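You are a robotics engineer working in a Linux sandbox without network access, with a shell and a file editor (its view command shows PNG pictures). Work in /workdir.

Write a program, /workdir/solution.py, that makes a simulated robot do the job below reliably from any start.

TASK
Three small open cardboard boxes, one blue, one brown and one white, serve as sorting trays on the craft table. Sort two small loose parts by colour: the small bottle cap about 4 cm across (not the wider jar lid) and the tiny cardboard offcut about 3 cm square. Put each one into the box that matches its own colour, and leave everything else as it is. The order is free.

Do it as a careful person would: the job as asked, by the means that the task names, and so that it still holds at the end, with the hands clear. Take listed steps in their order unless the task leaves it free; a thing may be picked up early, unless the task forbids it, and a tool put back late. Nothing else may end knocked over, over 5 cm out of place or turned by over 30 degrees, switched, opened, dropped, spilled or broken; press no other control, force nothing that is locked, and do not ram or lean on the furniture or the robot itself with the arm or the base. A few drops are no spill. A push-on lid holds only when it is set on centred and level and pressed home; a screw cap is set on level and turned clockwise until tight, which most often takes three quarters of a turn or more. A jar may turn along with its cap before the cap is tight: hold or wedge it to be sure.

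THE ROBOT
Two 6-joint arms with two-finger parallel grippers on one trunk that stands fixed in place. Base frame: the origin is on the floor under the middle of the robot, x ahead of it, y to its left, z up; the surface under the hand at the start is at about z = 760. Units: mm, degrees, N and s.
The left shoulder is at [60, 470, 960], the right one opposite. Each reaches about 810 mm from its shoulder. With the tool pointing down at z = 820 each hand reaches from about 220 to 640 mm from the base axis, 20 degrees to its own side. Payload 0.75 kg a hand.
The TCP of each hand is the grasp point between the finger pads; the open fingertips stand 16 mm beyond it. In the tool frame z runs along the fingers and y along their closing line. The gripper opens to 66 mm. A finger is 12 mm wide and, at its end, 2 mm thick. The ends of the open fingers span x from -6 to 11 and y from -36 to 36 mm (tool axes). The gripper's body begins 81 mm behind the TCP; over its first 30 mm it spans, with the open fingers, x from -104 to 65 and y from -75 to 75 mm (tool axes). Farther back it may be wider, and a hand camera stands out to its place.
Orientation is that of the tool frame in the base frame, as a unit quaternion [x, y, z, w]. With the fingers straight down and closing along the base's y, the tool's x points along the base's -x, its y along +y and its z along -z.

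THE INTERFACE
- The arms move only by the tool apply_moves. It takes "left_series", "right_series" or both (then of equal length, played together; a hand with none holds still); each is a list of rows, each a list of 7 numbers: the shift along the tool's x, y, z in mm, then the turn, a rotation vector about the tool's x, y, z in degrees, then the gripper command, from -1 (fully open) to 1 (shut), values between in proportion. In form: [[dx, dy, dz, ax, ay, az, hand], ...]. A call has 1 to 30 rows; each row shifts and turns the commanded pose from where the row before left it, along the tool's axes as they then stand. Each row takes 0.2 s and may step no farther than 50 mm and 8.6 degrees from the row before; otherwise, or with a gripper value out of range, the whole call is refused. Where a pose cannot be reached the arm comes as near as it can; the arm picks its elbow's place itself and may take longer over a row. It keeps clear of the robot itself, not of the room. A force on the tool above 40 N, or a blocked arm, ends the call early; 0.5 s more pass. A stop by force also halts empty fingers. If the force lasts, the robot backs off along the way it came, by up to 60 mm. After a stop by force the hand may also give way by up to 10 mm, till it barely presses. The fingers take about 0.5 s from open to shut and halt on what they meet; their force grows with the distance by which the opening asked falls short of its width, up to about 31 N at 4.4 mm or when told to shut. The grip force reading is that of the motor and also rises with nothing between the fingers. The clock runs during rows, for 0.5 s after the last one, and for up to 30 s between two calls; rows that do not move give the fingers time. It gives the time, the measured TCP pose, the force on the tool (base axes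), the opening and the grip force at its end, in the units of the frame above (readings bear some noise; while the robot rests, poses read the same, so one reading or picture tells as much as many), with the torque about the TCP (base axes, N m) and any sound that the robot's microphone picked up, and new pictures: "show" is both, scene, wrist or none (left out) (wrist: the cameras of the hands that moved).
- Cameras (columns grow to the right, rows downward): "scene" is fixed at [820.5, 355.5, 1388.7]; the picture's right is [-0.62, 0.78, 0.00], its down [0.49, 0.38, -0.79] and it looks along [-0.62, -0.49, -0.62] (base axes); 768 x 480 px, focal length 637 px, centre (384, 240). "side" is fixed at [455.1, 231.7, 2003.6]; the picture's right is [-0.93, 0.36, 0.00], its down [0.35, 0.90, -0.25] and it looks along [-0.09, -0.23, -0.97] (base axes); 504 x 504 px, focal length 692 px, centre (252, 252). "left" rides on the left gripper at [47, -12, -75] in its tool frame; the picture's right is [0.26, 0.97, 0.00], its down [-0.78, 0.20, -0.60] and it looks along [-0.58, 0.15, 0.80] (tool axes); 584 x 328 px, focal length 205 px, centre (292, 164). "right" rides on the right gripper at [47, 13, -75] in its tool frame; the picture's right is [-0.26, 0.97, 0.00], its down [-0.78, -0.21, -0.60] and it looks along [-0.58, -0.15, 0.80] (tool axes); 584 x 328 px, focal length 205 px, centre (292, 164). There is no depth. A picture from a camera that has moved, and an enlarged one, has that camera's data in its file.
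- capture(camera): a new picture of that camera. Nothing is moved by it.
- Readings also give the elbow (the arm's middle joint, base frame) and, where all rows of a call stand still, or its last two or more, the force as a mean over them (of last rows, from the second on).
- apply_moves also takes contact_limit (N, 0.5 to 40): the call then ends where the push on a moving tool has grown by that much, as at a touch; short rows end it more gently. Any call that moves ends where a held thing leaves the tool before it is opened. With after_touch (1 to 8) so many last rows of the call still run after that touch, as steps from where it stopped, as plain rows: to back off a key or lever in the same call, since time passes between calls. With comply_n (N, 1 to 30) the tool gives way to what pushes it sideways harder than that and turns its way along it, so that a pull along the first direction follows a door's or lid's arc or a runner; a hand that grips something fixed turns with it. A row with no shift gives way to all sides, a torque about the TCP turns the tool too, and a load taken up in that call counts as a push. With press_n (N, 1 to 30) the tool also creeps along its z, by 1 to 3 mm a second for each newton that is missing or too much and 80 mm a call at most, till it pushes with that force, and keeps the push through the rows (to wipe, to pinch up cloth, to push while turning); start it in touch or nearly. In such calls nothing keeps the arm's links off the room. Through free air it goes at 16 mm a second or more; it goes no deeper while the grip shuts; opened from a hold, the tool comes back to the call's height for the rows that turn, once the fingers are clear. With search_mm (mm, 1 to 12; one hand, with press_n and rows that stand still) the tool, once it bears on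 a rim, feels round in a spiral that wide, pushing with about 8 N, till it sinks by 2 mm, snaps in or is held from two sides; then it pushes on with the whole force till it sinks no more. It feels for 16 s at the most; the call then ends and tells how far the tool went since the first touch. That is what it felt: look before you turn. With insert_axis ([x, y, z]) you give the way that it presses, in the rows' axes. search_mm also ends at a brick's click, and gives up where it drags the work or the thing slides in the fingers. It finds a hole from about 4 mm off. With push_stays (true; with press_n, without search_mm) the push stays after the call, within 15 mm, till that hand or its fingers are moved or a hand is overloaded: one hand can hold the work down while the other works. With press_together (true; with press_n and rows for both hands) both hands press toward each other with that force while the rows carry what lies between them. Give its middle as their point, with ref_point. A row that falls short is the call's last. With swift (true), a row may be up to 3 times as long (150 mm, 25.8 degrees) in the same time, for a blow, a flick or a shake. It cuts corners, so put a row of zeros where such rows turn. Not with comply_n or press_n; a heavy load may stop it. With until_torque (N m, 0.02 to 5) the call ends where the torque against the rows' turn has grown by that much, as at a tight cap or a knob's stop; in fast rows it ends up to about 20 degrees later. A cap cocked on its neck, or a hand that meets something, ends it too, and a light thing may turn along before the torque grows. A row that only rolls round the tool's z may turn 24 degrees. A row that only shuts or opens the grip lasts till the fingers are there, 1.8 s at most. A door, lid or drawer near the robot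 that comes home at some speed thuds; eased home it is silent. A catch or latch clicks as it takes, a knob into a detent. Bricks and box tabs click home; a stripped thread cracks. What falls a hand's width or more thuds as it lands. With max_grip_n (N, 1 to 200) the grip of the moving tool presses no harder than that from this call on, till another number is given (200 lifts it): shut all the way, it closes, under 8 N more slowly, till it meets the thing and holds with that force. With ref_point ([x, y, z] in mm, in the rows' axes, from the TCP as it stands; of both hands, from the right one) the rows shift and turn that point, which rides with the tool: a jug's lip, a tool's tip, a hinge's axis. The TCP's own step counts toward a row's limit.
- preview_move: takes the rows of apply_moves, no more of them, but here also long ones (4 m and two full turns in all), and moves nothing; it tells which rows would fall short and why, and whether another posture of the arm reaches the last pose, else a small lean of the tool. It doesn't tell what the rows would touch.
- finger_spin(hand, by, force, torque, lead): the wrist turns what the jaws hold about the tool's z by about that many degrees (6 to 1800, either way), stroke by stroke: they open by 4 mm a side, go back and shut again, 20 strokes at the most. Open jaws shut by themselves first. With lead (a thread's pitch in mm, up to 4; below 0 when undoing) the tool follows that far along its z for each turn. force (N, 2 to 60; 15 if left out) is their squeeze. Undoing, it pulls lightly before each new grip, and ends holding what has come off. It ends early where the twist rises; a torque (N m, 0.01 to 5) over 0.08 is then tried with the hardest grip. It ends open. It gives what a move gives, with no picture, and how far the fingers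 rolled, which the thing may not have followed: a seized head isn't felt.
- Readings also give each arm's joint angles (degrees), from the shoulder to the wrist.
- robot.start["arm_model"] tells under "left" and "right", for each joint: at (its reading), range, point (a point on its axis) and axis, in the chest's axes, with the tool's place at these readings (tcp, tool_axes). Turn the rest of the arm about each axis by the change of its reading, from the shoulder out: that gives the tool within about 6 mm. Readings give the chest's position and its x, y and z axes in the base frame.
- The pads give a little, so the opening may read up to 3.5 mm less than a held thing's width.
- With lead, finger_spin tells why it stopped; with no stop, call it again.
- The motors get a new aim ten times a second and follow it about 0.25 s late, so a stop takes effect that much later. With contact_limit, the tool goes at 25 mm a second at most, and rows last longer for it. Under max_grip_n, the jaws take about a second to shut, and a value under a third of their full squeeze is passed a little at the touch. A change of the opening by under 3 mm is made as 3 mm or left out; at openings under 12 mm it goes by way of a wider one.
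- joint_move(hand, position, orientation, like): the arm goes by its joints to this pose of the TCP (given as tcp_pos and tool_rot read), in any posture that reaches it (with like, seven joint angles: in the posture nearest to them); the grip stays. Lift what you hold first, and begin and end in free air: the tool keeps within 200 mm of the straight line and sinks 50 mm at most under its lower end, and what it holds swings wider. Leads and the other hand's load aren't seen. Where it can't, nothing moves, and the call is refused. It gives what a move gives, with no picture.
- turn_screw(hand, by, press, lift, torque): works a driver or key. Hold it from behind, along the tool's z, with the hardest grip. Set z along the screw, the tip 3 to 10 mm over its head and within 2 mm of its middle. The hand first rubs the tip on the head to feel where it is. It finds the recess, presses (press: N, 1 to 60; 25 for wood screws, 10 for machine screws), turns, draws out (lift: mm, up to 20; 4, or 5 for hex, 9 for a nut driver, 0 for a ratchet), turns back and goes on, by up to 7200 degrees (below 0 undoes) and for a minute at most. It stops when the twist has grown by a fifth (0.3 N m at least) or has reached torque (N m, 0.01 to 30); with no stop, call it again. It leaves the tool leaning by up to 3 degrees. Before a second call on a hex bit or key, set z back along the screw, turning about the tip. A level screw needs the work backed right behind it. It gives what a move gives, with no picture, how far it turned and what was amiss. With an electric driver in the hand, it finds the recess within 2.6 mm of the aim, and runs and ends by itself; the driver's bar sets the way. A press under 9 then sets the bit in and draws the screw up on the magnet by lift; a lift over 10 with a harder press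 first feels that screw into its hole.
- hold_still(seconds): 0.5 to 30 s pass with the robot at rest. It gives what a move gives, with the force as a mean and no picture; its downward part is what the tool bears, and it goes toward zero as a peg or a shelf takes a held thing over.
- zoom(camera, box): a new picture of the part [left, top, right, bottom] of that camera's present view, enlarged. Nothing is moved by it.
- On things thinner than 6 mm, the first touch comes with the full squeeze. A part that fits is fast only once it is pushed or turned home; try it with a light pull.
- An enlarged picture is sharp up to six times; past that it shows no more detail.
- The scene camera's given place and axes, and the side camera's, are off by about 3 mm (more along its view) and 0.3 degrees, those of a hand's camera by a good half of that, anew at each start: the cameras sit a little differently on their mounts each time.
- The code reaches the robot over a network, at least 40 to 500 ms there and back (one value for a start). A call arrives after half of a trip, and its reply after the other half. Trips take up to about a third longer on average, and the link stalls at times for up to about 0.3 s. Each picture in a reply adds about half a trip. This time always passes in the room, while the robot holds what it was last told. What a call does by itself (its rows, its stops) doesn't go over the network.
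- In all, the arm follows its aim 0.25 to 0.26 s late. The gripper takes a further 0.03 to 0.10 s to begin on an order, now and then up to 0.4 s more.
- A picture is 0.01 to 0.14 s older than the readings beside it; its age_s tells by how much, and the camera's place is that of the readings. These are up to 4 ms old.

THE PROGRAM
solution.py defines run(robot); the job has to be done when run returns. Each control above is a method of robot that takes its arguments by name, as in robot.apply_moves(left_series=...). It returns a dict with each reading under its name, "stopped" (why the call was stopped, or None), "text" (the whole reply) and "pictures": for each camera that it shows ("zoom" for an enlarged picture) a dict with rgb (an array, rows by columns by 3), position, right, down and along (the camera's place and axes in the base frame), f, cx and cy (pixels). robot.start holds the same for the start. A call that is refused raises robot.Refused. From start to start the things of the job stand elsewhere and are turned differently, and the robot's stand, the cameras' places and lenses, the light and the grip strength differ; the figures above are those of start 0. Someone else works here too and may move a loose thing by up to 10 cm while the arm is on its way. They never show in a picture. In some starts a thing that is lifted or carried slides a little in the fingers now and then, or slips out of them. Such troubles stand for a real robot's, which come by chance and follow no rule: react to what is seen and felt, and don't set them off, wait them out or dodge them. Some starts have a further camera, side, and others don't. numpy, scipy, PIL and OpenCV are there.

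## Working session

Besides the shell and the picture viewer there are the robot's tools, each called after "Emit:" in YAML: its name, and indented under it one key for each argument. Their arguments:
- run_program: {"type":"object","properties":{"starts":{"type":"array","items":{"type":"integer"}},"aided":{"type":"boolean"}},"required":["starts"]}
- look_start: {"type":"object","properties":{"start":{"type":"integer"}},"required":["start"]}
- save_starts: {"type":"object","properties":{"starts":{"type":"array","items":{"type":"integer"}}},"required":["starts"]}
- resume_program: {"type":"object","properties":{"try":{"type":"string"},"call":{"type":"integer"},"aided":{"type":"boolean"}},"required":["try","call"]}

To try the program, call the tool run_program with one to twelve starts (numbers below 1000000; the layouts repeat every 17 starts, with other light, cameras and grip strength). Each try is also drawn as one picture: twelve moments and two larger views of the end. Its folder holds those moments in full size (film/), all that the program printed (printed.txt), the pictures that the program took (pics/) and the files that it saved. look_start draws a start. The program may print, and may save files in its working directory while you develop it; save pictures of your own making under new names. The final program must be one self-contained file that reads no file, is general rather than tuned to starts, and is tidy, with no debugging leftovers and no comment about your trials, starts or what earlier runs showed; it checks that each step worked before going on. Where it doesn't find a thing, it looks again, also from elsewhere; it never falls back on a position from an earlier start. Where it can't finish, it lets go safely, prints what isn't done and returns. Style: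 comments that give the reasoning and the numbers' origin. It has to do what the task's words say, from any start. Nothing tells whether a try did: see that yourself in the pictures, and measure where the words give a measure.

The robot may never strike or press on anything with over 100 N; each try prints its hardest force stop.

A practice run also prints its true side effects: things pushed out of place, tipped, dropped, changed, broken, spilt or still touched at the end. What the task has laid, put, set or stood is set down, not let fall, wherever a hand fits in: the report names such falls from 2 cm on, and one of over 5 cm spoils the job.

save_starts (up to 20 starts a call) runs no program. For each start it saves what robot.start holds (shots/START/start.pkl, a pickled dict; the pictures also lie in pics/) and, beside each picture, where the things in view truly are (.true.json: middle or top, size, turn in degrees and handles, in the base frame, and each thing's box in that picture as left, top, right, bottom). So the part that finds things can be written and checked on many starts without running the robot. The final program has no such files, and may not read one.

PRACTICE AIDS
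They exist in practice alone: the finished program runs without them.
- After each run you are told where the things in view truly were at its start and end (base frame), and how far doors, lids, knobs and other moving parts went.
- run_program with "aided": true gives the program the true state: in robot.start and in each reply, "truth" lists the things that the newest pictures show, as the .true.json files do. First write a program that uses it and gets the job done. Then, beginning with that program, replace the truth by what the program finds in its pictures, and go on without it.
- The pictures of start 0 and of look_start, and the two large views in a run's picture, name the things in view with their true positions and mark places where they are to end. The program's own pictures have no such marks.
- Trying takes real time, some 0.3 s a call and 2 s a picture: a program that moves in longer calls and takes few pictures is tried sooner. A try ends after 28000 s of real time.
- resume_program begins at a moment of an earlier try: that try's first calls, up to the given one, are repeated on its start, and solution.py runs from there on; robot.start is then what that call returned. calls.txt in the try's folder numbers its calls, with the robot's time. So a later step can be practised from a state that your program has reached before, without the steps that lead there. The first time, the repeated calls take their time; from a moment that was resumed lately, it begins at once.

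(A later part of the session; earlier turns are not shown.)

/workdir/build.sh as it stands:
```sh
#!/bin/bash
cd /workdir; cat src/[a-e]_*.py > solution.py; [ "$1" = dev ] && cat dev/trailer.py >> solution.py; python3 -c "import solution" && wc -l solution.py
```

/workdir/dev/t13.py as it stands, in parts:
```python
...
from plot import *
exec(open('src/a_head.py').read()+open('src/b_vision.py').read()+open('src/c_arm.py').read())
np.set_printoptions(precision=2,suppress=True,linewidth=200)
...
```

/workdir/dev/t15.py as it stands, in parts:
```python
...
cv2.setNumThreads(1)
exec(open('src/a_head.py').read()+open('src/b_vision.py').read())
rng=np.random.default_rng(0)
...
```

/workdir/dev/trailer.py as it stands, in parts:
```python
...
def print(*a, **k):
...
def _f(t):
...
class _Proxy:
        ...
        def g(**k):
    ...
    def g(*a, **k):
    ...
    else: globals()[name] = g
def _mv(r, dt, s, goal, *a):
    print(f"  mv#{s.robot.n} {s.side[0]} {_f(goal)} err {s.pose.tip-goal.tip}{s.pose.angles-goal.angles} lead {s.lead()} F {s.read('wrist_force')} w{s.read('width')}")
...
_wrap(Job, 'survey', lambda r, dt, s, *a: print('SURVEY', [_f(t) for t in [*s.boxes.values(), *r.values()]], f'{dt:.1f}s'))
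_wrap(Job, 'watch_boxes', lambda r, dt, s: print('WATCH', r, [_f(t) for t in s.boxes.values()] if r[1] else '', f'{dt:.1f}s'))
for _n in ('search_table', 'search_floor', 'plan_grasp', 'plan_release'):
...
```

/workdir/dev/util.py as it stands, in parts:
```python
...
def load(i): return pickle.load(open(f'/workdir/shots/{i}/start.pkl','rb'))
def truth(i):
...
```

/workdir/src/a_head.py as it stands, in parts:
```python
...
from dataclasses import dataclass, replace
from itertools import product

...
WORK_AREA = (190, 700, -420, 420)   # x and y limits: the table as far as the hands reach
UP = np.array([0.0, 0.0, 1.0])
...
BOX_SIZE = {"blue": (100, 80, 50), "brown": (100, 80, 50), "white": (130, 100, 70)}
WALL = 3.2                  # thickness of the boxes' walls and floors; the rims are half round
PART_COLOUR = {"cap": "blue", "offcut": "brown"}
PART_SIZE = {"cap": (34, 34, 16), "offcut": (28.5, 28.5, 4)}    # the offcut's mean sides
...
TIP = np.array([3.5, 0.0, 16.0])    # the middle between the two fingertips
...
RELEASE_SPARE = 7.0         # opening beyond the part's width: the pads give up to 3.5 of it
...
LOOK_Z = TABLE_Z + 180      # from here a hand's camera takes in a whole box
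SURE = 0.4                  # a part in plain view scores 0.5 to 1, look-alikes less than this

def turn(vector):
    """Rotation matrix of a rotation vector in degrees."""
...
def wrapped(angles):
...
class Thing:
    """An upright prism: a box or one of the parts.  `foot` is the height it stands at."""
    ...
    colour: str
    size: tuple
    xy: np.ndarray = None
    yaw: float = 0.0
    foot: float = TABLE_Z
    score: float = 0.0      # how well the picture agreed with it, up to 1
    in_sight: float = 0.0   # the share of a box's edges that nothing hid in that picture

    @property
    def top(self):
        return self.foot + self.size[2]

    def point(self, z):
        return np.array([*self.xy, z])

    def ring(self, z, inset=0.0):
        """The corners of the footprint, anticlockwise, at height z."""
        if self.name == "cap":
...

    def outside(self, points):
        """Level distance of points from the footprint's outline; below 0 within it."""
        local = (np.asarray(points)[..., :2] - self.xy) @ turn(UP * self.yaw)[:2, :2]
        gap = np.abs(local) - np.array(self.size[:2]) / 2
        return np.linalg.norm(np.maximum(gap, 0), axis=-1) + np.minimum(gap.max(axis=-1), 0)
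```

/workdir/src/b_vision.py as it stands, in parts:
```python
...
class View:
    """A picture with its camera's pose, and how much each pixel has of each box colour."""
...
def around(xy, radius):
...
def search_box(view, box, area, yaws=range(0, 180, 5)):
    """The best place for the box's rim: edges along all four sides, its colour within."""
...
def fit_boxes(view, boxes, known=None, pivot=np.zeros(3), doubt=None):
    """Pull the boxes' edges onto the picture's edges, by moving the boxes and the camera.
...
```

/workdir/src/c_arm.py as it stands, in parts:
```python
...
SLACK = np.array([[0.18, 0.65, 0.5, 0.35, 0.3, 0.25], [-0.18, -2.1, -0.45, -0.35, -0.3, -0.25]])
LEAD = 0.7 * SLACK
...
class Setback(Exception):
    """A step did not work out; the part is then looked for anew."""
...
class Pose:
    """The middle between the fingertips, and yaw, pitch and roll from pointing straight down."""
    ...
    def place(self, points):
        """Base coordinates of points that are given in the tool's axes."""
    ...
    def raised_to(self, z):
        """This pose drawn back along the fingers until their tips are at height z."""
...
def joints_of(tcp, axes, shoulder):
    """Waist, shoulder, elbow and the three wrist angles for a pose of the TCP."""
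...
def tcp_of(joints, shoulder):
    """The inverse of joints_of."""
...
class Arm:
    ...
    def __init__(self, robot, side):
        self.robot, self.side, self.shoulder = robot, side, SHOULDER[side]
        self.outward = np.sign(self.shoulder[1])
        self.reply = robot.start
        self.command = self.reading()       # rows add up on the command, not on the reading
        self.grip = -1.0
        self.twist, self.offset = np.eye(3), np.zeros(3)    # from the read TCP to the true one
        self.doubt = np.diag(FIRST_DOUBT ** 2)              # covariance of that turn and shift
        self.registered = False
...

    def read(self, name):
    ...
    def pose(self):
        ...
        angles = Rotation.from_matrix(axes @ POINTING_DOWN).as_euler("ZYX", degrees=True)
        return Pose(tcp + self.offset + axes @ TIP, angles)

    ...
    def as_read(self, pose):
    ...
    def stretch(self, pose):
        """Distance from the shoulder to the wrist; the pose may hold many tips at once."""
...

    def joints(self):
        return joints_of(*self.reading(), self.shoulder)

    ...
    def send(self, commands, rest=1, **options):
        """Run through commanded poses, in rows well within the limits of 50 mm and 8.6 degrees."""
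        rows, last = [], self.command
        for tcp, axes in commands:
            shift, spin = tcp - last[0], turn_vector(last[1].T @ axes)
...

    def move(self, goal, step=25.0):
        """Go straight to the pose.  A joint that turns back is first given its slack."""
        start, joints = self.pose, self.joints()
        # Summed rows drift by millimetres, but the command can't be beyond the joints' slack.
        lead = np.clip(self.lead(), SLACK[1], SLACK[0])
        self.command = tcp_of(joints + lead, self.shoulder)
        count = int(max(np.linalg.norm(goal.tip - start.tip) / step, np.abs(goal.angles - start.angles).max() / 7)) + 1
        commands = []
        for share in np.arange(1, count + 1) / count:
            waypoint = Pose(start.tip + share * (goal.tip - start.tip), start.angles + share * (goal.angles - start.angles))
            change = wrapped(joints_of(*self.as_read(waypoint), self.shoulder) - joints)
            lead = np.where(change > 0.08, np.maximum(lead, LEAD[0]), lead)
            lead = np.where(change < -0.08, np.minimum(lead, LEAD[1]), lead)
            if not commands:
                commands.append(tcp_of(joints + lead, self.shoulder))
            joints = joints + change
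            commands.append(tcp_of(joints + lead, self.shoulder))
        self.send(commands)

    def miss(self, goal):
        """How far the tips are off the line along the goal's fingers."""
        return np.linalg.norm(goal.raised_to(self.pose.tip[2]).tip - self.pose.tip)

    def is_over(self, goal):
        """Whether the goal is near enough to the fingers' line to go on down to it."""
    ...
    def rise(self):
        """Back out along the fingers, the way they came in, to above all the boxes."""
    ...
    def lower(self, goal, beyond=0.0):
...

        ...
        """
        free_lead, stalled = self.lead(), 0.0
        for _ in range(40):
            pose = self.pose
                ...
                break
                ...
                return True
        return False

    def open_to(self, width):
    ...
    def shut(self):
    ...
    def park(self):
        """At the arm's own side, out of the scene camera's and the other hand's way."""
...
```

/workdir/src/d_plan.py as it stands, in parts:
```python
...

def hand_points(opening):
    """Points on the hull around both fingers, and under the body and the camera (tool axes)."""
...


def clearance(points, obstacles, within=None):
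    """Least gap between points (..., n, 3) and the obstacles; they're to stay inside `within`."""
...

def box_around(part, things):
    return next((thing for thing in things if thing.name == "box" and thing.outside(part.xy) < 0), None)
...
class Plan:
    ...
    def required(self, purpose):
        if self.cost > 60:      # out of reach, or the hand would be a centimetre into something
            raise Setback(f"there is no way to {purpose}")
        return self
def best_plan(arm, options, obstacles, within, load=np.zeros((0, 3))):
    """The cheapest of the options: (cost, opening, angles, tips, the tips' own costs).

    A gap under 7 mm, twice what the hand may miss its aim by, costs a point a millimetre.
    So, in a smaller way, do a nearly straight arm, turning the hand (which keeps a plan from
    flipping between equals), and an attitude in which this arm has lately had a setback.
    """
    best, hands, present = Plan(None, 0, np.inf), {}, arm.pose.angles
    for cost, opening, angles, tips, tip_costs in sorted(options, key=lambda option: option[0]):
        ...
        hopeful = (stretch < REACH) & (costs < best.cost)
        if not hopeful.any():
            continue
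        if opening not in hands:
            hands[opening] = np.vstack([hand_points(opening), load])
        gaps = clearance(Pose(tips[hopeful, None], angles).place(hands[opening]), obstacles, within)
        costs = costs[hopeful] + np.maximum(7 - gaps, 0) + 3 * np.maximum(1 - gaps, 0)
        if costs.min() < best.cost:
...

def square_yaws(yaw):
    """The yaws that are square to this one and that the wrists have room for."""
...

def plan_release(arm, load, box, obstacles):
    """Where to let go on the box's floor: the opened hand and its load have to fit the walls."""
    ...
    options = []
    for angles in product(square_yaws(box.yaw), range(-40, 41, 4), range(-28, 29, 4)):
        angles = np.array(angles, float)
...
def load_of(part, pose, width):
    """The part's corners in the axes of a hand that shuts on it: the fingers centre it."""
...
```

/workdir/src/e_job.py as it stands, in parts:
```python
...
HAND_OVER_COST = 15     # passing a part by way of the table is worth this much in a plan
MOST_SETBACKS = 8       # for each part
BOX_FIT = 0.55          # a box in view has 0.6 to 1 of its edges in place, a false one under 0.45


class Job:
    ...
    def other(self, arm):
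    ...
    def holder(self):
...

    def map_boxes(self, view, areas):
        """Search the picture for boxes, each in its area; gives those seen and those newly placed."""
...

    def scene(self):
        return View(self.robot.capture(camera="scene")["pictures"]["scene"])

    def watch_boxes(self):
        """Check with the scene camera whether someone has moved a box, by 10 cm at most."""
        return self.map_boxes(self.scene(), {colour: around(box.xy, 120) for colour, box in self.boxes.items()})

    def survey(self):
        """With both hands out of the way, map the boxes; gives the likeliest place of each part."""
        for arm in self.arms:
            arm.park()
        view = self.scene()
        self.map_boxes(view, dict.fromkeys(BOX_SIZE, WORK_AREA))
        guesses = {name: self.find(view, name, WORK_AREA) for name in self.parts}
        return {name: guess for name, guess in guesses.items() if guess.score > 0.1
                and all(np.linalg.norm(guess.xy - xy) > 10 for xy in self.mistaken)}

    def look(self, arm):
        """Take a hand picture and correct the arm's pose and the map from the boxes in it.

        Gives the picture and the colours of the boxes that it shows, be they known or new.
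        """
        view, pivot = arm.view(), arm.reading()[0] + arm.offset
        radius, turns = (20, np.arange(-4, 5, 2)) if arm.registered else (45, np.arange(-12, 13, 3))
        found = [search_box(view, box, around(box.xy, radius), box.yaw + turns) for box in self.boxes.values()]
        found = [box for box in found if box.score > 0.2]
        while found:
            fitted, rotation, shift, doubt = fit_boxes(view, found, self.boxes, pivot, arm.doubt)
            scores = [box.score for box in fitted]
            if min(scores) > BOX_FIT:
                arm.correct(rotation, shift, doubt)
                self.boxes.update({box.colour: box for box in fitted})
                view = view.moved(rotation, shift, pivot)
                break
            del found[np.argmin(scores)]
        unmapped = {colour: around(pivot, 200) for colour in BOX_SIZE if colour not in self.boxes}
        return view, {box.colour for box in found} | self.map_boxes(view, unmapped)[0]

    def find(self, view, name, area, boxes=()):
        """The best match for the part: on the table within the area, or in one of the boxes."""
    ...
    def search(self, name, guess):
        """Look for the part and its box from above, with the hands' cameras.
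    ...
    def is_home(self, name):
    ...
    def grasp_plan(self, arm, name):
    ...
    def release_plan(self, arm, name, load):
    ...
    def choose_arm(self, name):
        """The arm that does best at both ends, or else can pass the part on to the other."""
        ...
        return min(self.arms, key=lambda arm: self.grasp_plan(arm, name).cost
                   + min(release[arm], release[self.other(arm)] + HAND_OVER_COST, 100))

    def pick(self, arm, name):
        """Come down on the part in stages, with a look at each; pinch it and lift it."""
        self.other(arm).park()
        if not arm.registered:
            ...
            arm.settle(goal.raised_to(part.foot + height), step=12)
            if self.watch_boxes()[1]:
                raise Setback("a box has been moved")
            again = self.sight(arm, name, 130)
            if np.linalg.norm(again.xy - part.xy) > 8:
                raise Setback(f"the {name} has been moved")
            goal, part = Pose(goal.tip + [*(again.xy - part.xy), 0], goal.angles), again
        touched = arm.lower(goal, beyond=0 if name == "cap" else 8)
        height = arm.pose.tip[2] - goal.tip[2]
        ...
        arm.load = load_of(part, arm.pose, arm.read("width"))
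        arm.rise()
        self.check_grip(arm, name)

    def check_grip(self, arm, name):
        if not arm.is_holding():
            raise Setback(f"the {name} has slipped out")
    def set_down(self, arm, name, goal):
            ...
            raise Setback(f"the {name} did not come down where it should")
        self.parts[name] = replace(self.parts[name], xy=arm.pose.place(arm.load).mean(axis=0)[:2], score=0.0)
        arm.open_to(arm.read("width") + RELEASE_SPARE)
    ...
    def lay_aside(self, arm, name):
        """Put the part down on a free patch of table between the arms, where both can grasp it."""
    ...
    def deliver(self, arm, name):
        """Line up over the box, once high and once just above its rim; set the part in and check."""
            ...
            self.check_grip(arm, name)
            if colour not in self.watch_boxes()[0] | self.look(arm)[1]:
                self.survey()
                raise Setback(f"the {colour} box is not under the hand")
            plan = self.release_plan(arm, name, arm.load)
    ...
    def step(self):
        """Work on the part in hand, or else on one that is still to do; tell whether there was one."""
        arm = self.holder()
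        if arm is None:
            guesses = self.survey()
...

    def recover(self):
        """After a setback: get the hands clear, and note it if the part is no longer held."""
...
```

View /tmp/o.png

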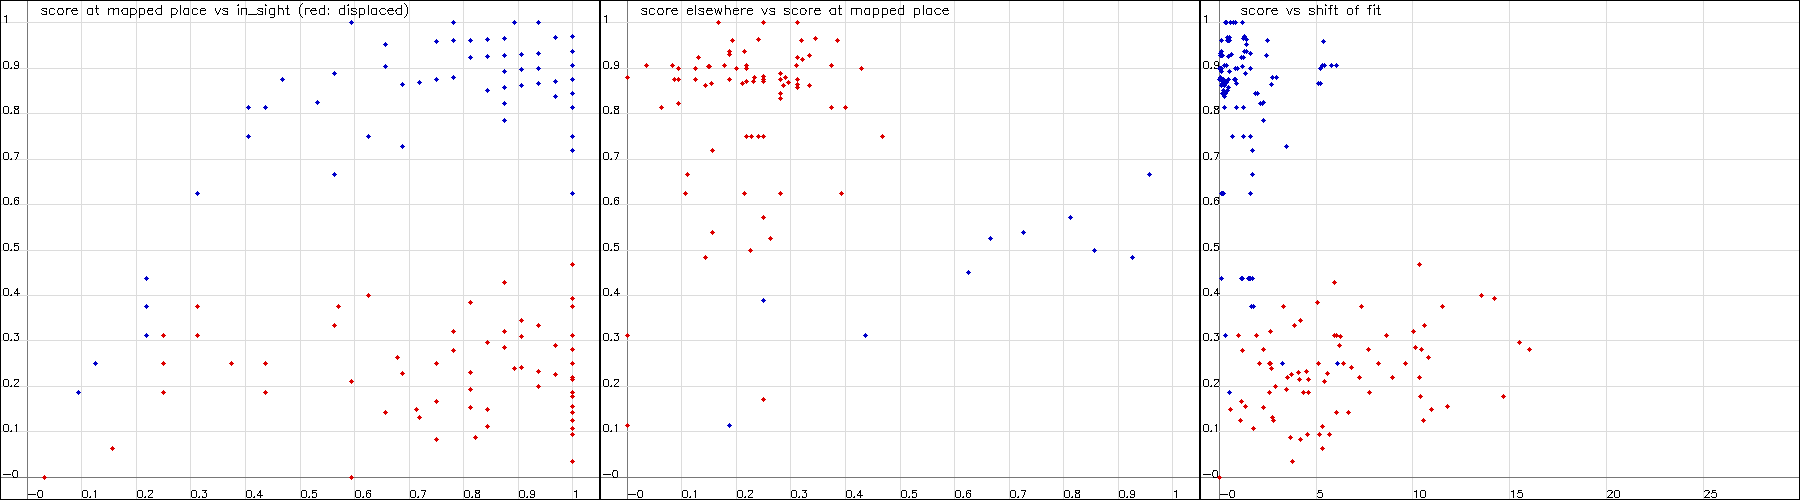

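```bash
cd /workdir && python3 - <<'EOF'
def sub(p, pairs):
    s=open(p).read()
    for a,b in pairs:
        if isinstance(a,tuple):
            i=s.index(a[0]); j=s.index(a[1],i); s=s[:i]+b+s[j:]
        else:
            assert s.count(a)==1,(p,a,s.count(a)); s=s.replace(a,b)
    open(p,'w').write(s)
open('dev/edit.py','w').write('''def sub(p, pairs):
    s=open(p).read()
    for a,b in pairs:
        if isinstance(a,tuple):
            i=s.index(a[0]); j=s.index(a[1],i); s=s[:i]+b+s[j:]
        else:
            assert s.count(a)==1,(p,a,s.count(a)); s=s.replace(a,b)
    open(p,'w').write(s)
''')
sub('src/a_head.py',[
('''    def outside(self, points):''','''    def agrees_with(self, other):
        """Whether a box stands as the other does, within the cameras' errors."""
        return np.linalg.norm(self.xy - other.xy) < 12 and abs(wrapped(2 * (self.yaw - other.yaw))) / 2 < 6

    def outside(self, points):'''),
('''SURE = 0.4 ''','''BOX_FIT = 0.55              # a box in view has 0.6 to 1 of its edges in place, a false one under 0.5
SURE = 0.4 '''),
])
s=open('src/b_vision.py').read()
s=s.rstrip('\n')+'''


def find_box(view, colour, area):
    """The box of this colour within the area, or None."""
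    box = search_box(view, Thing("box", colour, BOX_SIZE[colour]), area)
    box = fit_boxes(view, [box])[0][0] if box.score > 0.35 else None
    return box if box and box.score > BOX_FIT else None
'''
open('src/b_vision.py','w').write(s)
sub('src/c_arm.py',[
('''        self.grip = -1.0
''','''        self.heading = np.zeros(6)          # the way in which each joint has no slack left
        self.mid_yaw = -55.0 * self.outward     # the hand's yaw in the middle of the wrist's range
        self.grip = -1.0
'''),
('''        return Pose(tcp + self.offset + axes @ TIP, angles)''','''        angles[0] = self.mid_yaw + wrapped(angles[0] - self.mid_yaw)
        return Pose(tcp + self.offset + axes @ TIP, angles)'''),
(('    def move(self','    def miss('),'''    def move(self, goal, step=25.0):
        """Go straight to the pose.  A joint that starts or turns back is first given its slack."""
        start, joints = self.pose, self.joints()
        # Summed rows drift by millimetres, but the command can't be beyond the joints' slack.
        lead = np.clip(self.lead(), SLACK[1], SLACK[0])
        self.command = tcp_of(joints + lead, self.shoulder)
        shift, spin = goal.tip - start.tip, goal.angles - start.angles
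        count = int(max(np.linalg.norm(shift) / step, np.abs(spin).max() / 7)) + 1
        commands, aim, heading = [], joints, self.heading
        for share in np.arange(1, count + 1) / count:
            waypoint = Pose(start.tip + share * shift, start.angles + share * spin)
            change = wrapped(joints_of(*self.as_read(waypoint), self.shoulder) - aim)
            way = np.where(np.abs(change) * count > 0.1, np.sign(change), heading)
            lead = np.where((way > 0) & (heading <= 0), np.maximum(lead, LEAD[0]), lead)
            lead = np.where((way < 0) & (heading >= 0), np.minimum(lead, LEAD[1]), lead)
            if not commands:
                commands.append(tcp_of(aim + lead, self.shoulder))
            aim, heading = aim + change, way
            commands.append(tcp_of(aim + lead, self.shoulder))
        self.send(commands)
        # A joint that ran faster than about a degree a row coasts on into its slack.
        self.heading = heading * (np.abs(change) < 1.2) * (heading * wrapped(self.joints() - joints) > 0.1)

'''),
('''        rows, last = [], self.command
''','''        rows, last, self.heading = [], self.command, np.zeros(6)
'''),
(('        free_lead, stalled = self.lead(), 0.0\n        for _','        return False'),'''        stalled = 0.0
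        for _ in range(40):
            pose = self.pose
            left = pose.tip[2] - goal.tip[2]
            step = min(np.clip(0.4 * left, 2.5, 6), left + beyond)
            if step < 0.8:
                break
            aim = pose.raised_to(pose.tip[2] - step).tip
            aside = goal.raised_to(aim[2]).tip - aim
            self.move(Pose(aim + aside * 0.2 * step / max(np.linalg.norm(aside), 0.2 * step), pose.angles), step=1.5)
            short = self.pose.tip[2] - aim[2]
            stalled = stalled + short if short > 0.4 * step else 0.0
            if stalled > (3.5 if left < 6 else 7):
                self.send([(self.command[0] + UP * stalled, self.command[1])])      # ease off
                return True
'''),
('''    def joints(self):''','''    def can_turn_to(self, pose):
        """Whether the wrist stays 10 degrees off its stops at 175, and off being straight."""
        twist, bend, roll = joints_of(*self.as_read(pose), self.shoulder)[3:]
        return abs(twist) < 90 and bend > 10 and abs(roll) < 165

    def joints(self):'''),
])
sub('src/d_plan.py',[
('''        if not hopeful.any():
''','''        if not hopeful.any() or not arm.can_turn_to(Pose(tips.mean(axis=0), angles)):
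'''),
(('def square_yaws','def plan_release'),'''def square_yaws(arm, yaw):
    """The four yaws that are square to this one, as the arm counts them."""
    return arm.mid_yaw + wrapped(yaw - arm.mid_yaw + np.arange(0, 360, 90))


def plan_grasp(arm, part, obstacles):
    """Where to pinch the part.  The hand may lean, but both tips stay level with each other.

    They go 5 mm up on the cap, and to the surface for the offcut, which is only 4 mm thick.
    The fingers' ends stand out beyond their pads on the camera's side.  Leaning onto that
    corner, at a negative pitch, they squeeze the offcut out from about 15 degrees on.
    """
    if part.name == "cap":
        yaws, pitches, shifts = [(yaw, 0) for yaw in range(-90, 91, 10)], range(-40, 41, 4), np.zeros(1)
    else:
        yaws = list(product(square_yaws(arm, part.yaw), (0, -12, 12)))     # the pinch squares it up
        pitches, shifts = range(-8, 33, 4), np.arange(-6, 7, 2)
    options = []
    for (yaw, skew), pitch, spare in product(yaws, pitches, (24, 18, 12, 8)):
        height = 5 if part.name == "cap" else 0.1 * abs(pitch)      # leaning tips touch with a corner
        tips = part.point(part.foot + height) + np.outer(shifts, turn(UP * yaw)[:, 0])
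        cost = 0.15 * abs(pitch) + 0.01 * abs(yaw) + 0.4 * abs(skew) + 0.25 * (24 - spare)
        opening = part.size[0] + spare + 0.5 * abs(skew)
        options.append((cost, opening, np.array([yaw + skew, pitch, 0.0]), tips, 0.3 * abs(shifts)))
    return best_plan(arm, options, obstacles, box_around(part, obstacles))


'''),
("product(square_yaws(box.yaw),","product(square_yaws(arm, box.yaw),"),
])
sub('src/e_job.py',[
('''BOX_FIT = 0.55          # a box in view has 0.6 to 1 of its edges in place, a false one under 0.45
''',''),
(('    def map_boxes','    def look(self'),'''    def scene(self):
        return View(self.robot.capture(camera="scene")["pictures"]["scene"])

    def survey(self):
        """With both hands out of the way, map the boxes; gives the likeliest place of each part."""
        for arm in self.arms:
            arm.park()
        view = self.scene()
        for colour in BOX_SIZE:
            box, old = find_box(view, colour, WORK_AREA), self.boxes.get(colour)
            if box and not (old and old.agrees_with(box)):      # else the hands' refined place stays
                self.boxes[colour] = box
        guesses = {name: self.find(view, name, WORK_AREA) for name in self.parts}
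        return {name: guess for name, guess in guesses.items() if guess.score > 0.1
                and all(np.linalg.norm(guess.xy - xy) > 10 for xy in self.mistaken)}

    def watch_boxes(self):
        """Check with the scene camera that nobody has moved a box; a moved one is forgotten.

        With an arm in the way a half-seen box can fit a wrong place, so none is mapped here.
        """
        view, boxes = self.scene(), list(self.boxes.values())
        view.free *= cv2.dilate(view.robot.astype(np.uint8), np.ones((7, 7))) == 0
        for old, box in zip(boxes, fit_boxes(view, boxes)[0]):
            if box.in_sight > 0.35:
                moved = box.score < BOX_FIT - 0.05 or not old.agrees_with(box)
            else:       # its place is hidden, but it may have turned up within 10 cm of there
                box = find_box(view, old.colour, around(old.xy, 110))
                moved = box and box.score > BOX_FIT + 0.15 and not old.agrees_with(box)
            if moved:
                del self.boxes[old.colour]
                raise Setback(f"the {old.colour} box has been moved")

'''),
(('        unmapped = {','    def find('),'''        for colour in BOX_SIZE.keys() - self.boxes.keys():
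            if box := find_box(view, colour, around(pivot, 200)):
                self.boxes[colour] = box
                found.append(box)
        return view, {box.colour for box in found}

'''),
('''            if self.watch_boxes()[1]:
                raise Setback("a box has been moved")
''','''            self.watch_boxes()
'''),
('''            if colour not in self.watch_boxes()[0] | self.look(arm)[1]:
                self.survey()
                raise Setback''','''            self.watch_boxes()
            if colour not in self.look(arm)[1]:
                del self.boxes[colour]
                raise Setback'''),
(('        self.parts[name] = replace(self.parts[name], xy=arm.pose.place','        arm.rise()\n        arm.open_to(FULL'),'''        load, opening = arm.load, arm.read("width") + RELEASE_SPARE
        self.parts[name] = replace(self.parts[name], xy=arm.pose.place(load).mean(axis=0)[:2], score=0.0)
        arm.open_to(opening)
        if arm.read("width") < opening - 3.5:       # they would lift the box along
            arm.shut()
            arm.load = load
            raise Setback("the fingers are wedged between the walls")
'''),
(('        arm = self.holder()\n','    def recover'),'''        guesses, arm = self.survey(), self.holder()
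        if arm is None:
            for name, guess in guesses.items():
                if guess.score > SURE:      # in plain view on the table, whatever was thought
                    self.parts[name] = guess
                    self.sorted.discard(name)
            pending = [name for name in self.parts if name not in self.sorted and self.setbacks[name] < MOST_SETBACKS]
            if not pending:
                return False
            name = self.current = min(pending, key=lambda name: self.setbacks[name] // 3)
            self.search(name, guesses.get(name))
            if self.is_home(name):
                self.sorted.add(name)
            else:
                self.deliver(self.pick(name), name)
        elif self.setbacks[self.current] < MOST_SETBACKS:
            self.search(self.current, replace(self.parts[self.current], score=1.0))
            self.deliver(arm, self.current)
        else:
            self.lay_aside(arm, self.current)
        return True

'''),
('''    def pick(self, arm, name):
        """Come down on the part in stages, with a look at each; pinch it and lift it."""
''','''    def pick(self, name):
        """Come down on the part in stages, with a look at each; pinch and lift it.  Gives the arm."""
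        arm = self.choose_arm(name)
'''),
('''        arm.rise()
        self.check_grip(arm, name)

''','''        arm.rise()
        self.check_grip(arm, name)
        return arm

'''),
('''beyond=0 if name == "cap" else 8''','''beyond=0 if name == "cap" else 12'''),
])
sub('dev/trailer.py',[
("print('WATCH', r, [_f(t) for t in s.boxes.values()] if r[1] else '', f'{dt:.1f}s')","print('WATCH', f'{dt:.1f}s')"),
("def _mv(r, dt, s, goal, *a):","def _mv(r, dt, s, goal, *a):"),
])
EOF
./build.sh dev; cat dev/t7.py
```

```text
1183 solution.py
import sys,time; sys.path.insert(0,'dev')
from util import *
import glob
exec(''.join(open(f).read() for f in sorted(glob.glob('src/[a-e]_*.py'))))
np.set_printoptions(precision=1,suppress=True)
N={'blue':'blue cardboard box','brown':'brown cardboard box','white':'white cardboard box','cap':'cap','offcut':'cardboard offcut'}
class R: pass
for i in range(17):
    t=truth(i); r=R(); r.start=load(i)
    boxes={c:Thing('box',c,BOX_SIZE[c],np.array(t[N[c]]['centre'][:2]),t[N[c]]['yaw']) for c in BOX_SIZE}
    for n,c in PART_COLOUR.items():
        part=Thing(n,c,PART_SIZE[n],np.array(t[N[n]]['centre'][:2]),t[N[n]]['yaw']-3)
        res=[]
        t0=time.time()
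        for side in SHOULDER:
            arm=Arm(r,side)
            g=plan_grasp(arm,part,list(boxes.values()),None,[])
            if g.pose is None: continue
            ld=TIP+(part.corners()-g.pose.tip)@g.pose.axes
            p=plan_release(arm,ld,part.size[0],boxes[c],list(boxes.values()))
            if p.pose is None: continue
            cg=clearance(g.pose.place(hand_points(g.opening)),boxes.values())
            cp=clearance(p.pose.place(np.vstack([hand_points(p.opening),ld])),boxes.values(),boxes[c])
            res.append((g.cost+p.cost,f'{side[0]} grasp {g.pose.angles} o{g.opening} c{g.cost:.1f} gap{cg:.0f} | rel {p.pose.angles} d{p.pose.tip-boxes[c].point(763)} c{p.cost:.1f} gap{cp:.1f}'))
        print(i,n,min(res)[1] if res else None,f'{time.time()-t0:.1f}')
```

```bash
cd /workdir && cat > dev/t7.py <<'EOF'
import sys,time; sys.path.insert(0,'dev')
from util import *
import glob
exec(''.join(open(f).read() for f in sorted(glob.glob('src/[a-e]_*.py'))))
np.set_printoptions(precision=0,suppress=True)
N={'blue':'blue cardboard box','brown':'brown cardboard box','white':'white cardboard box','cap':'cap','offcut':'cardboard offcut'}
class R: pass
def setup(i):
    t=truth(i); r=R(); r.start=load(i); job=Job(r)
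    job.boxes={c:Thing('box',c,BOX_SIZE[c],np.array(t[N[c]]['centre'][:2]),t[N[c]]['yaw']) for c in BOX_SIZE}
    for n,c in PART_COLOUR.items(): job.parts[n]=Thing(n,c,PART_SIZE[n],np.array(t[N[n]]['centre'][:2]),t[N[n]]['yaw']-3,score=1)
    return job
def show(job,n):
    t0=time.time(); part=job.parts[n]; box=job.boxes[part.colour]
    arm=job.choose_arm(n); g=job.grasp_plan(arm,n)
    if g.pose is None: return 999,f'{n} {part.xy} no grasp'
    ld=load_of(part,g.pose,part.size[0]); p=job.release_plan(arm,n,ld); q=job.release_plan(job.other(arm),n,ld)
    relay=p.cost>HAND_OVER_COST+q.cost
    if relay: p=q
    if p.pose is None: return 999,f'{n} box {box.xy} no release'
    cg=clearance(g.pose.place(hand_points(g.opening)),job.boxes.values())
    cp=clearance(p.pose.place(np.vstack([hand_points(p.opening),ld])),job.boxes.values(),box)
    a2=job.other(arm) if relay else arm
    return max(g.cost,p.cost),f'{n:6} {part.xy} {arm.side[0]} grasp {g.pose.angles} o{g.opening} c{g.cost:.1f} gap{cg:.0f} st{arm.stretch(g.pose):.0f} | {"RELAY" if relay else ""} {box.xy} rel {p.pose.angles} d{p.pose.tip-box.point(763)} c{p.cost:.1f} gap{cp:.1f} st{a2.stretch(p.pose):.0f} {time.time()-t0:.1f}s'
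def gap(a,b):
    ring=lambda t:np.vstack([np.linspace(p,q,12) for p,q in zip(t.ring(0),np.roll(t.ring(0),1,0))])
    return min(a.outside(ring(b)).min(),b.outside(ring(a)).min())
def rnd(k):
    rng=np.random.default_rng(k); job=setup(k%17); things=[*job.parts.values(),*job.boxes.values()]
    j=rng.integers(4); t=things[j]; xy=t.xy
    while True:
        a=rng.uniform(0,6.3); t.xy=xy+rng.uniform(40,100)*np.array([np.cos(a),np.sin(a)])
        if all(gap(t,o)>10 for o in things if o is not t) and t.xy[0]>240: break
    return (k%17,j,*show(job,['cap','offcut'][j%2]))
if len(sys.argv)==1:
    for i in range(17):
        job=setup(i)
        for n in PART_COLOUR: print(i,show(job,n)[1])
else:
    from multiprocessing import Pool
    Rr=Pool(2).map(rnd,range(int(sys.argv[1])))
    print(np.percentile([r[2] for r in Rr],[50,80,90,95,99]), sum('RELAY' in r[3] for r in Rr))
    for r in Rr:
        if r[2]>18: print(r[0],r[1],r[3])
EOF
python3 dev/t7.py; python3 dev/t7.py 200
```

```text
< truncated: earlier output is in /tmp/bash_jobs.1000/6ff8f43759f2/stdout >
offcut [295.  64.] l grasp [40.  0.  0.] o52.5 c1.4 gap47 st469 |  [470. 157.] rel [67.  0.  0.] d[0. 0. 0.] c2.3 gap6.0 st515 0.8s
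3 cap    [ 320. -100.] r grasp [0. 0. 0.] o58.0 c0.1 gap32 st455 |  [457. -98.] rel [23.  0.  4.] d[-3.  3.  6.] c2.6 gap6.2 st543 4.1s
3 offcut [344. 115.] l grasp [-151.   16.    0.] o52.5 c5.1 gap7 st448 |  [425. 101.] rel [-13.   0.   0.] d[0. 0. 6.] c1.1 gap8.2 st523 5.1s
4 cap    [ 370. -150.] r grasp [0. 0. 0.] o58.0 c0.1 gap25 st448 |  [ 478. -104.] rel [29.  0.  4.] d[-9.  0.  6.] c3.1 gap6.0 st550 3.2s
4 offcut [286. 120.] l grasp [29.  0.  0.] o52.5 c1.3 gap47 st417 |  [458.  73.] rel [21.  0. -4.] d[ 3. -3.  1.] c2.7 gap6.2 st554 6.5s
5 cap    [320.   0.] r grasp [0. 0. 0.] o58.0 c0.1 gap10 st539 |  [417.  -9.] rel [-42.   0.   8.] d[3. 9. 8.] c4.4 gap5.5 st562 8.6s
5 offcut [249. 109.] l grasp [42.  0.  0.] o52.5 c1.4 gap47 st407 |  [417. 159.] rel [4. 0. 0.] d[0. 0. 0.] c1.6 gap6.0 st476 1.2s
6 cap    [ 370. -150.] r grasp [0. 0. 0.] o58.0 c0.1 gap13 st448 |  [409. -37.] rel [45.  0.  4.] d[-12.  -6.   6.] c3.1 gap6.1 st546 19.8s
6 offcut [344.  90.] l grasp [-8.  0.  0.] o52.5 c1.1 gap19 st477 |  [452. 147.] rel [78.  0.  0.] d[0. 0. 0.] c2.3 gap6.0 st507 1.0s
7 cap    [370. -50.] r grasp [0. 0. 0.] o58.0 c0.1 gap12 st525 |  [468. -56.] rel [-38.   0.   8.] d[3. 9. 8.] c4.1 gap5.6 st561 11.8s
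7 offcut [341. 123.] l grasp [-6.  0.  0.] o52.5 c0.9 gap47 st449 |  [482. 103.] rel [57.  0. -4.] d[ 3. -3.  1.] c2.8 gap6.2 st548 1.5s
8 cap    [ 420. -100.] r grasp [0. 0. 0.] o58.0 c0.1 gap23 st519 |  [520. -84.] rel [ 13. -16.   0.] d[ 0.  0. 10.] c4.3 gap5.4 st551 7.3s
8 offcut [325. 167.] l grasp [-13.   0.   0.] o52.5 c1.1 gap50 st406 |  [552.  54.] rel [-59. -20.   4.] d[ 6. -3.  6.] c8.8 gap3.8 st580 11.3s
9 cap    [ 370. -150.] r grasp [0. 0. 0.] o58.0 c0.1 gap32 st448 |  [502. -97.] rel [73. -8.  0.] d[0. 0. 8.] c3.8 gap5.4 st557 6.0s
9 offcut [415. 129.] l grasp [93.  8.  0.] o52.5 c3.1 gap8 st469 |  [433.  54.] rel [-12.   0.  -4.] d[-6. -3.  4.] c2.0 gap6.8 st551 11.3s
10 cap    [ 320. -100.] r grasp [0. 0. 0.] o58.0 c0.1 gap32 st455 |  [469. -85.] rel [-18.   0.   4.] d[-6.  6.  6.] c2.7 gap6.2 st550 7.3s
10 offcut [290. 115.] l grasp [1. 0. 0.] o52.5 c0.2 gap45 st425 |  [412.  53.] rel [-27.   0.   0.] d[0. 0. 0.] c2.3 gap6.0 st549 13.9s
11 cap    [ 420. -100.] r grasp [0. 0. 0.] o58.0 c0.1 gap17 st519 |  [525. -72.] rel [ 40. -16.   0.] d[ 0.  0. 10.] c4.4 gap5.4 st556 7.5s
11 offcut [365.  65.] l grasp [-11.   0.   0.] o52.5 c1.1 gap44 st510 |  [495.  71.] rel [ 75.   0. -12.] d[12. -3.  4.] c4.6 gap5.8 st560 6.6s
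12 cap    [ 370. -100.] r grasp [0. 0. 0.] o58.0 c0.1 gap25 st485 |  [ 472. -108.] rel [-91.   0.   0.] d[0. 0. 5.] c3.1 gap5.4 st547 4.2s
12 offcut [407.  24.] l grasp [-58.  -4.   0.] o52.5 c2.2 gap13 st554 |  [377. 122.] rel [46.  0.  4.] d[-6.  0.  3.] c2.0 gap7.0 st482 6.0s
13 cap    [ 370. -150.] r grasp [0. 0. 0.] o58.0 c0.1 gap26 st448 |  [436. -27.] rel [-19.   0.   8.] d[-6. 12.  8.] c4.2 gap5.4 st560 17.7s
13 offcut [305. -45.] l grasp [-26.  -8.   0.] o52.5 c2.5 gap50 st550 |  [415. 126.] rel [47.  0.  4.] d[-6.  0.  4.] c2.0 gap7.0 st506 2.9s
14 cap    [ 420. -100.] r grasp [0. 0. 0.] o58.0 c0.1 gap23 st519 |  [520. -37.] rel [-76.  16.  12.] d[12.  6. 11.] c9.2 gap3.6 st577 19.2s
14 offcut [373. 104.] l grasp [-30.  -8.   0.] o52.5 c3.1 gap8 st455 |  [458.  96.] rel [77.  0.  0.] d[0. 0. 3.] c2.1 gap6.3 st545 3.6s
15 cap    [ 320. -100.] r grasp [0. 0. 0.] o58.0 c0.1 gap32 st455 |  [484. -71.] rel [ 2. -4.  4.] d[-12.   3.   7.] c3.5 gap5.4 st558 8.8s
15 offcut [395.  10.] l grasp [-2. -8.  0.] o52.5 c2.2 gap29 st553 |  [461. 150.] rel [23.  0. -4.] d[-3. -6.  4.] c1.9 gap7.0 st503 0.9s
16 cap    [ 370. -150.] r grasp [0. 0. 0.] o58.0 c0.1 gap11 st448 |  [415. -48.] rel [53. -4.  0.] d[0. 0. 6.] c3.3 gap5.4 st540 18.1s
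16 offcut [282.  92.] l grasp [44.  0.  0.] o52.5 c1.4 gap47 st438 |  [464. 124.] rel [17.  0.  0.] d[0. 0. 0.] c2.0 gap6.0 st534 1.9s
Still running in the background as job /tmp/bash_jobs.1000/6ff8f43759f2 (pid 3423).
```

```bash
cd /workdir && kill -- -$(cat /tmp/bash_jobs.1000/6ff8f43759f2/pid); head -6 /tmp/bash_jobs.1000/6ff8f43759f2/stdout; python3 - <<'EOF'
import sys; sys.path.insert(0,'dev')
from edit import sub
sub('src/a_head.py',[(('        local = (np.asarray(points)[..., :2]','NOTHING'),'')] if 0 else [
('''        local = (np.asarray(points)[..., :2] - self.xy) @ turn(UP * self.yaw)[:2, :2]
        gap = np.abs(local) - np.array(self.size[:2]) / 2
        return np.linalg.norm(np.maximum(gap, 0), axis=-1) + np.minimum(gap.max(axis=-1), 0)
''','''        x, y = points[..., 0] - self.xy[0], points[..., 1] - self.xy[1]
        cos, sin = np.cos(np.radians(self.yaw)), np.sin(np.radians(self.yaw))
        along, across = abs(cos * x + sin * y) - self.size[0] / 2, abs(cos * y - sin * x) - self.size[1] / 2
        past_corner = np.minimum(along, across) > 0
        return np.where(past_corner, np.sqrt(along ** 2 + across ** 2), np.maximum(along, across))
''')])
sub('src/d_plan.py',[
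(('def clearance','def box_around'),'''def clearance(hand, tips, obstacles, within):
    """For each of the tips' places, the least gap between hand and obstacles, up to ROOM.

    `hand` is points relative to the tips.  They are to stay inside the walls of `within`.
    """
    gaps, middle = np.full(len(tips), ROOM), tips.mean(axis=0)
    margin = ROOM + np.linalg.norm(tips - middle, axis=1).max()
    for thing in obstacles:
        def gap(points):
            level = -thing.outside(points) - WALL if thing is within else thing.outside(points)
            return np.maximum(level, points[..., 2] - thing.top)

        near = hand[(gap(middle + hand) < margin) & (middle[2] + hand[:, 2] < thing.top + ROOM)]
        gaps = np.minimum(gaps, gap(tips[:, None] + near).min(axis=1, initial=ROOM))
    return gaps


'''),
('''def hand_points(opening):''','''ROOM = 7.0          # the gap that a plan seeks: twice what the hand may miss its aim by
WORST_COST = 60     # beyond this the hand would be a centimetre into something


def hand_points(opening):'''),
('''        if self.cost > 60:      # out of reach, or the hand would be a centimetre into something
''','''        if self.pose is None:
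'''),
('''    A gap under 7 mm, twice what the hand may miss its aim by, costs a point a millimetre.
    So, in a smaller way, do a nearly straight arm, turning the hand (which keeps a plan from
    flipping between equals), and an attitude in which this arm has lately had a setback.
''','''    Each millimetre of ROOM that is lacking costs a point.  A nearly straight arm costs too, as
    do turning the hand (which keeps a plan from flipping between equals) and an attitude in
    which this arm has had a setback.  The plan has no pose if no option will do.
'''),
("Plan(None, 0, np.inf), {}, arm.pose.angles","Plan(None, 0, WORST_COST), {}, arm.pose.angles"),
('''        gaps = clearance(Pose(tips[hopeful, None], angles).place(hands[opening]), obstacles, within)
        costs = costs[hopeful] + np.maximum(7 - gaps, 0) + 3 * np.maximum(1 - gaps, 0)''',
'''        gaps = clearance(Pose(np.zeros(3), angles).place(hands[opening]), tips[hopeful], obstacles, within)
        costs = costs[hopeful] + ROOM - gaps + 3 * np.maximum(1 - gaps, 0)'''),
])
sub('src/c_arm.py',[('''    @property
    def axes(self):''','''    @cached_property
    def axes(self):''')])
sub('src/a_head.py',[('from itertools import','from functools import cached_property\nfrom itertools import')])
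sub('src/e_job.py',[('''                   + min(release[arm], release[self.other(arm)] + HAND_OVER_COST, 100))''','''                   + min(release[arm], release[self.other(arm)] + HAND_OVER_COST))''')])
sub('dev/t7.py',[("clearance(g.pose.place(hand_points(g.opening)),job.boxes.values())","clearance(g.pose.place(hand_points(g.opening))-g.pose.tip,g.pose.tip[None],job.boxes.values(),None)[0]"),
("clearance(p.pose.place(np.vstack([hand_points(p.opening),ld])),job.boxes.values(),box)","clearance(p.pose.place(np.vstack([hand_points(p.opening),ld]))-p.pose.tip,p.pose.tip[None],job.boxes.values(),box)[0]")])
EOF
cat > /tmp/prof.py <<'EOF'
import sys; sys.argv=['x','0']
src=open('dev/t7.py').read(); exec(src[:src.index('if len(sys.argv)==1')])
import cProfile,pstats
job=setup(6); pr=cProfile.Profile(); pr.enable(); print(show(job,'cap')); pr.disable(); pstats.Stats(pr).sort_stats('cumtime').print_stats(18)
EOF
python3 /tmp/prof.py | cut -c1-170
```

```text
0 cap    [ 370. -150.] r grasp [0. 0. 0.] o58.0 c0.1 gap32 st448 |  [543. -20.] rel [  4. -28.   8.] d[ 6.  9. 13.] c12.0 gap1.2 st578 15.5s
0 offcut [401.   4.] l grasp [-20.  -8.   0.] o52.5 c2.4 gap23 st556 |  [496. 107.] rel [-15.  -4.  -4.] d[-3. -3.  3.] c2.6 gap6.3 st551 1.2s
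1 cap    [ 320. -100.] r grasp [0. 0. 0.] o58.0 c0.1 gap32 st455 |  [ 537. -152.] rel [13. -8.  0.] d[0. 0. 8.] c3.5 gap5.4 st549 3.1s
1 offcut [424. -25.] l grasp [78. 16.  0.] o52.5 c5.6 gap15 st575 |  [433. 166.] rel [2. 0. 0.] d[0. 0. 6.] c0.3 gap8.1 st484 0.9s
2 cap    [320. -50.] r grasp [0. 0. 0.] o58.0 c0.1 gap32 st496 |  [481. -50.] rel [ 21. -12.   0.] d[0. 0. 9.] c3.9 gap5.4 st558 12.2s
2 offcut [295.  64.] l grasp [40.  0.  0.] o52.5 c1.4 gap47 st469 |  [470. 157.] rel [67.  0.  0.] d[0. 0. 0.] c2.3 gap6.0 st515 0.8s
(np.float64(3.138305227165337), 'cap    [ 370. -150.] r grasp [0. 0. 0.] o58.0 c0.1 gap7 st448 |  [409. -37.] rel [45.  0.  4.] d[-12.  -6.   6.] c3.1 gap6.1 st546 7.3s')
         845521 function calls (844085 primitive calls) in 7.307 seconds

   Ordered by: cumulative time
   List reduced from 220 to 18 due to restriction <18>

   ncalls  tottime  percall  cumtime  percall filename:lineno(function)
        1    0.000    0.000    7.311    7.311 <string>:13(show)
        4    0.006    0.002    6.810    1.703 <string>:955(release_plan)
        4    0.090    0.023    6.804    1.701 <string>:772(plan_release)
        7    0.287    0.041    6.583    0.940 <string>:716(best_plan)
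     1168    1.761    0.002    4.486    0.004 <string>:683(clearance)
        1    0.000    0.000    4.470    4.470 <string>:958(choose_arm)
     7030    0.292    0.000    2.578    0.000 <string>:691(gap)
     7039    2.218    0.000    2.279    0.000 <string>:104(outside)
     9758    0.136    0.000    0.693    0.000 <string>:527(stretch)
    17254    0.531    0.000    0.653    0.000 <string>:454(axes)
     1289    0.010    0.000    0.649    0.001 <string>:532(can_turn_to)
    17255    0.178    0.000    0.621    0.000 <string>:458(place)
     1289    0.283    0.000    0.566    0.000 <string>:468(joints_of)
        3    0.003    0.001    0.490    0.163 <string>:952(grasp_plan)
        3    0.062    0.021    0.487    0.162 <string>:750(plan_grasp)
    11047    0.086    0.000    0.439    0.000 <string>:524(as_read)
5041/3626    0.003    0.000    0.433    0.000 {built-in method builtins.min}
```

```bash
cd /workdir && ./build.sh dev && (timeout 560 python3 dev/t7.py 136 > /tmp/t7.out 2>&1 &) ; echo started
```

```text
1197 solution.py
started
```

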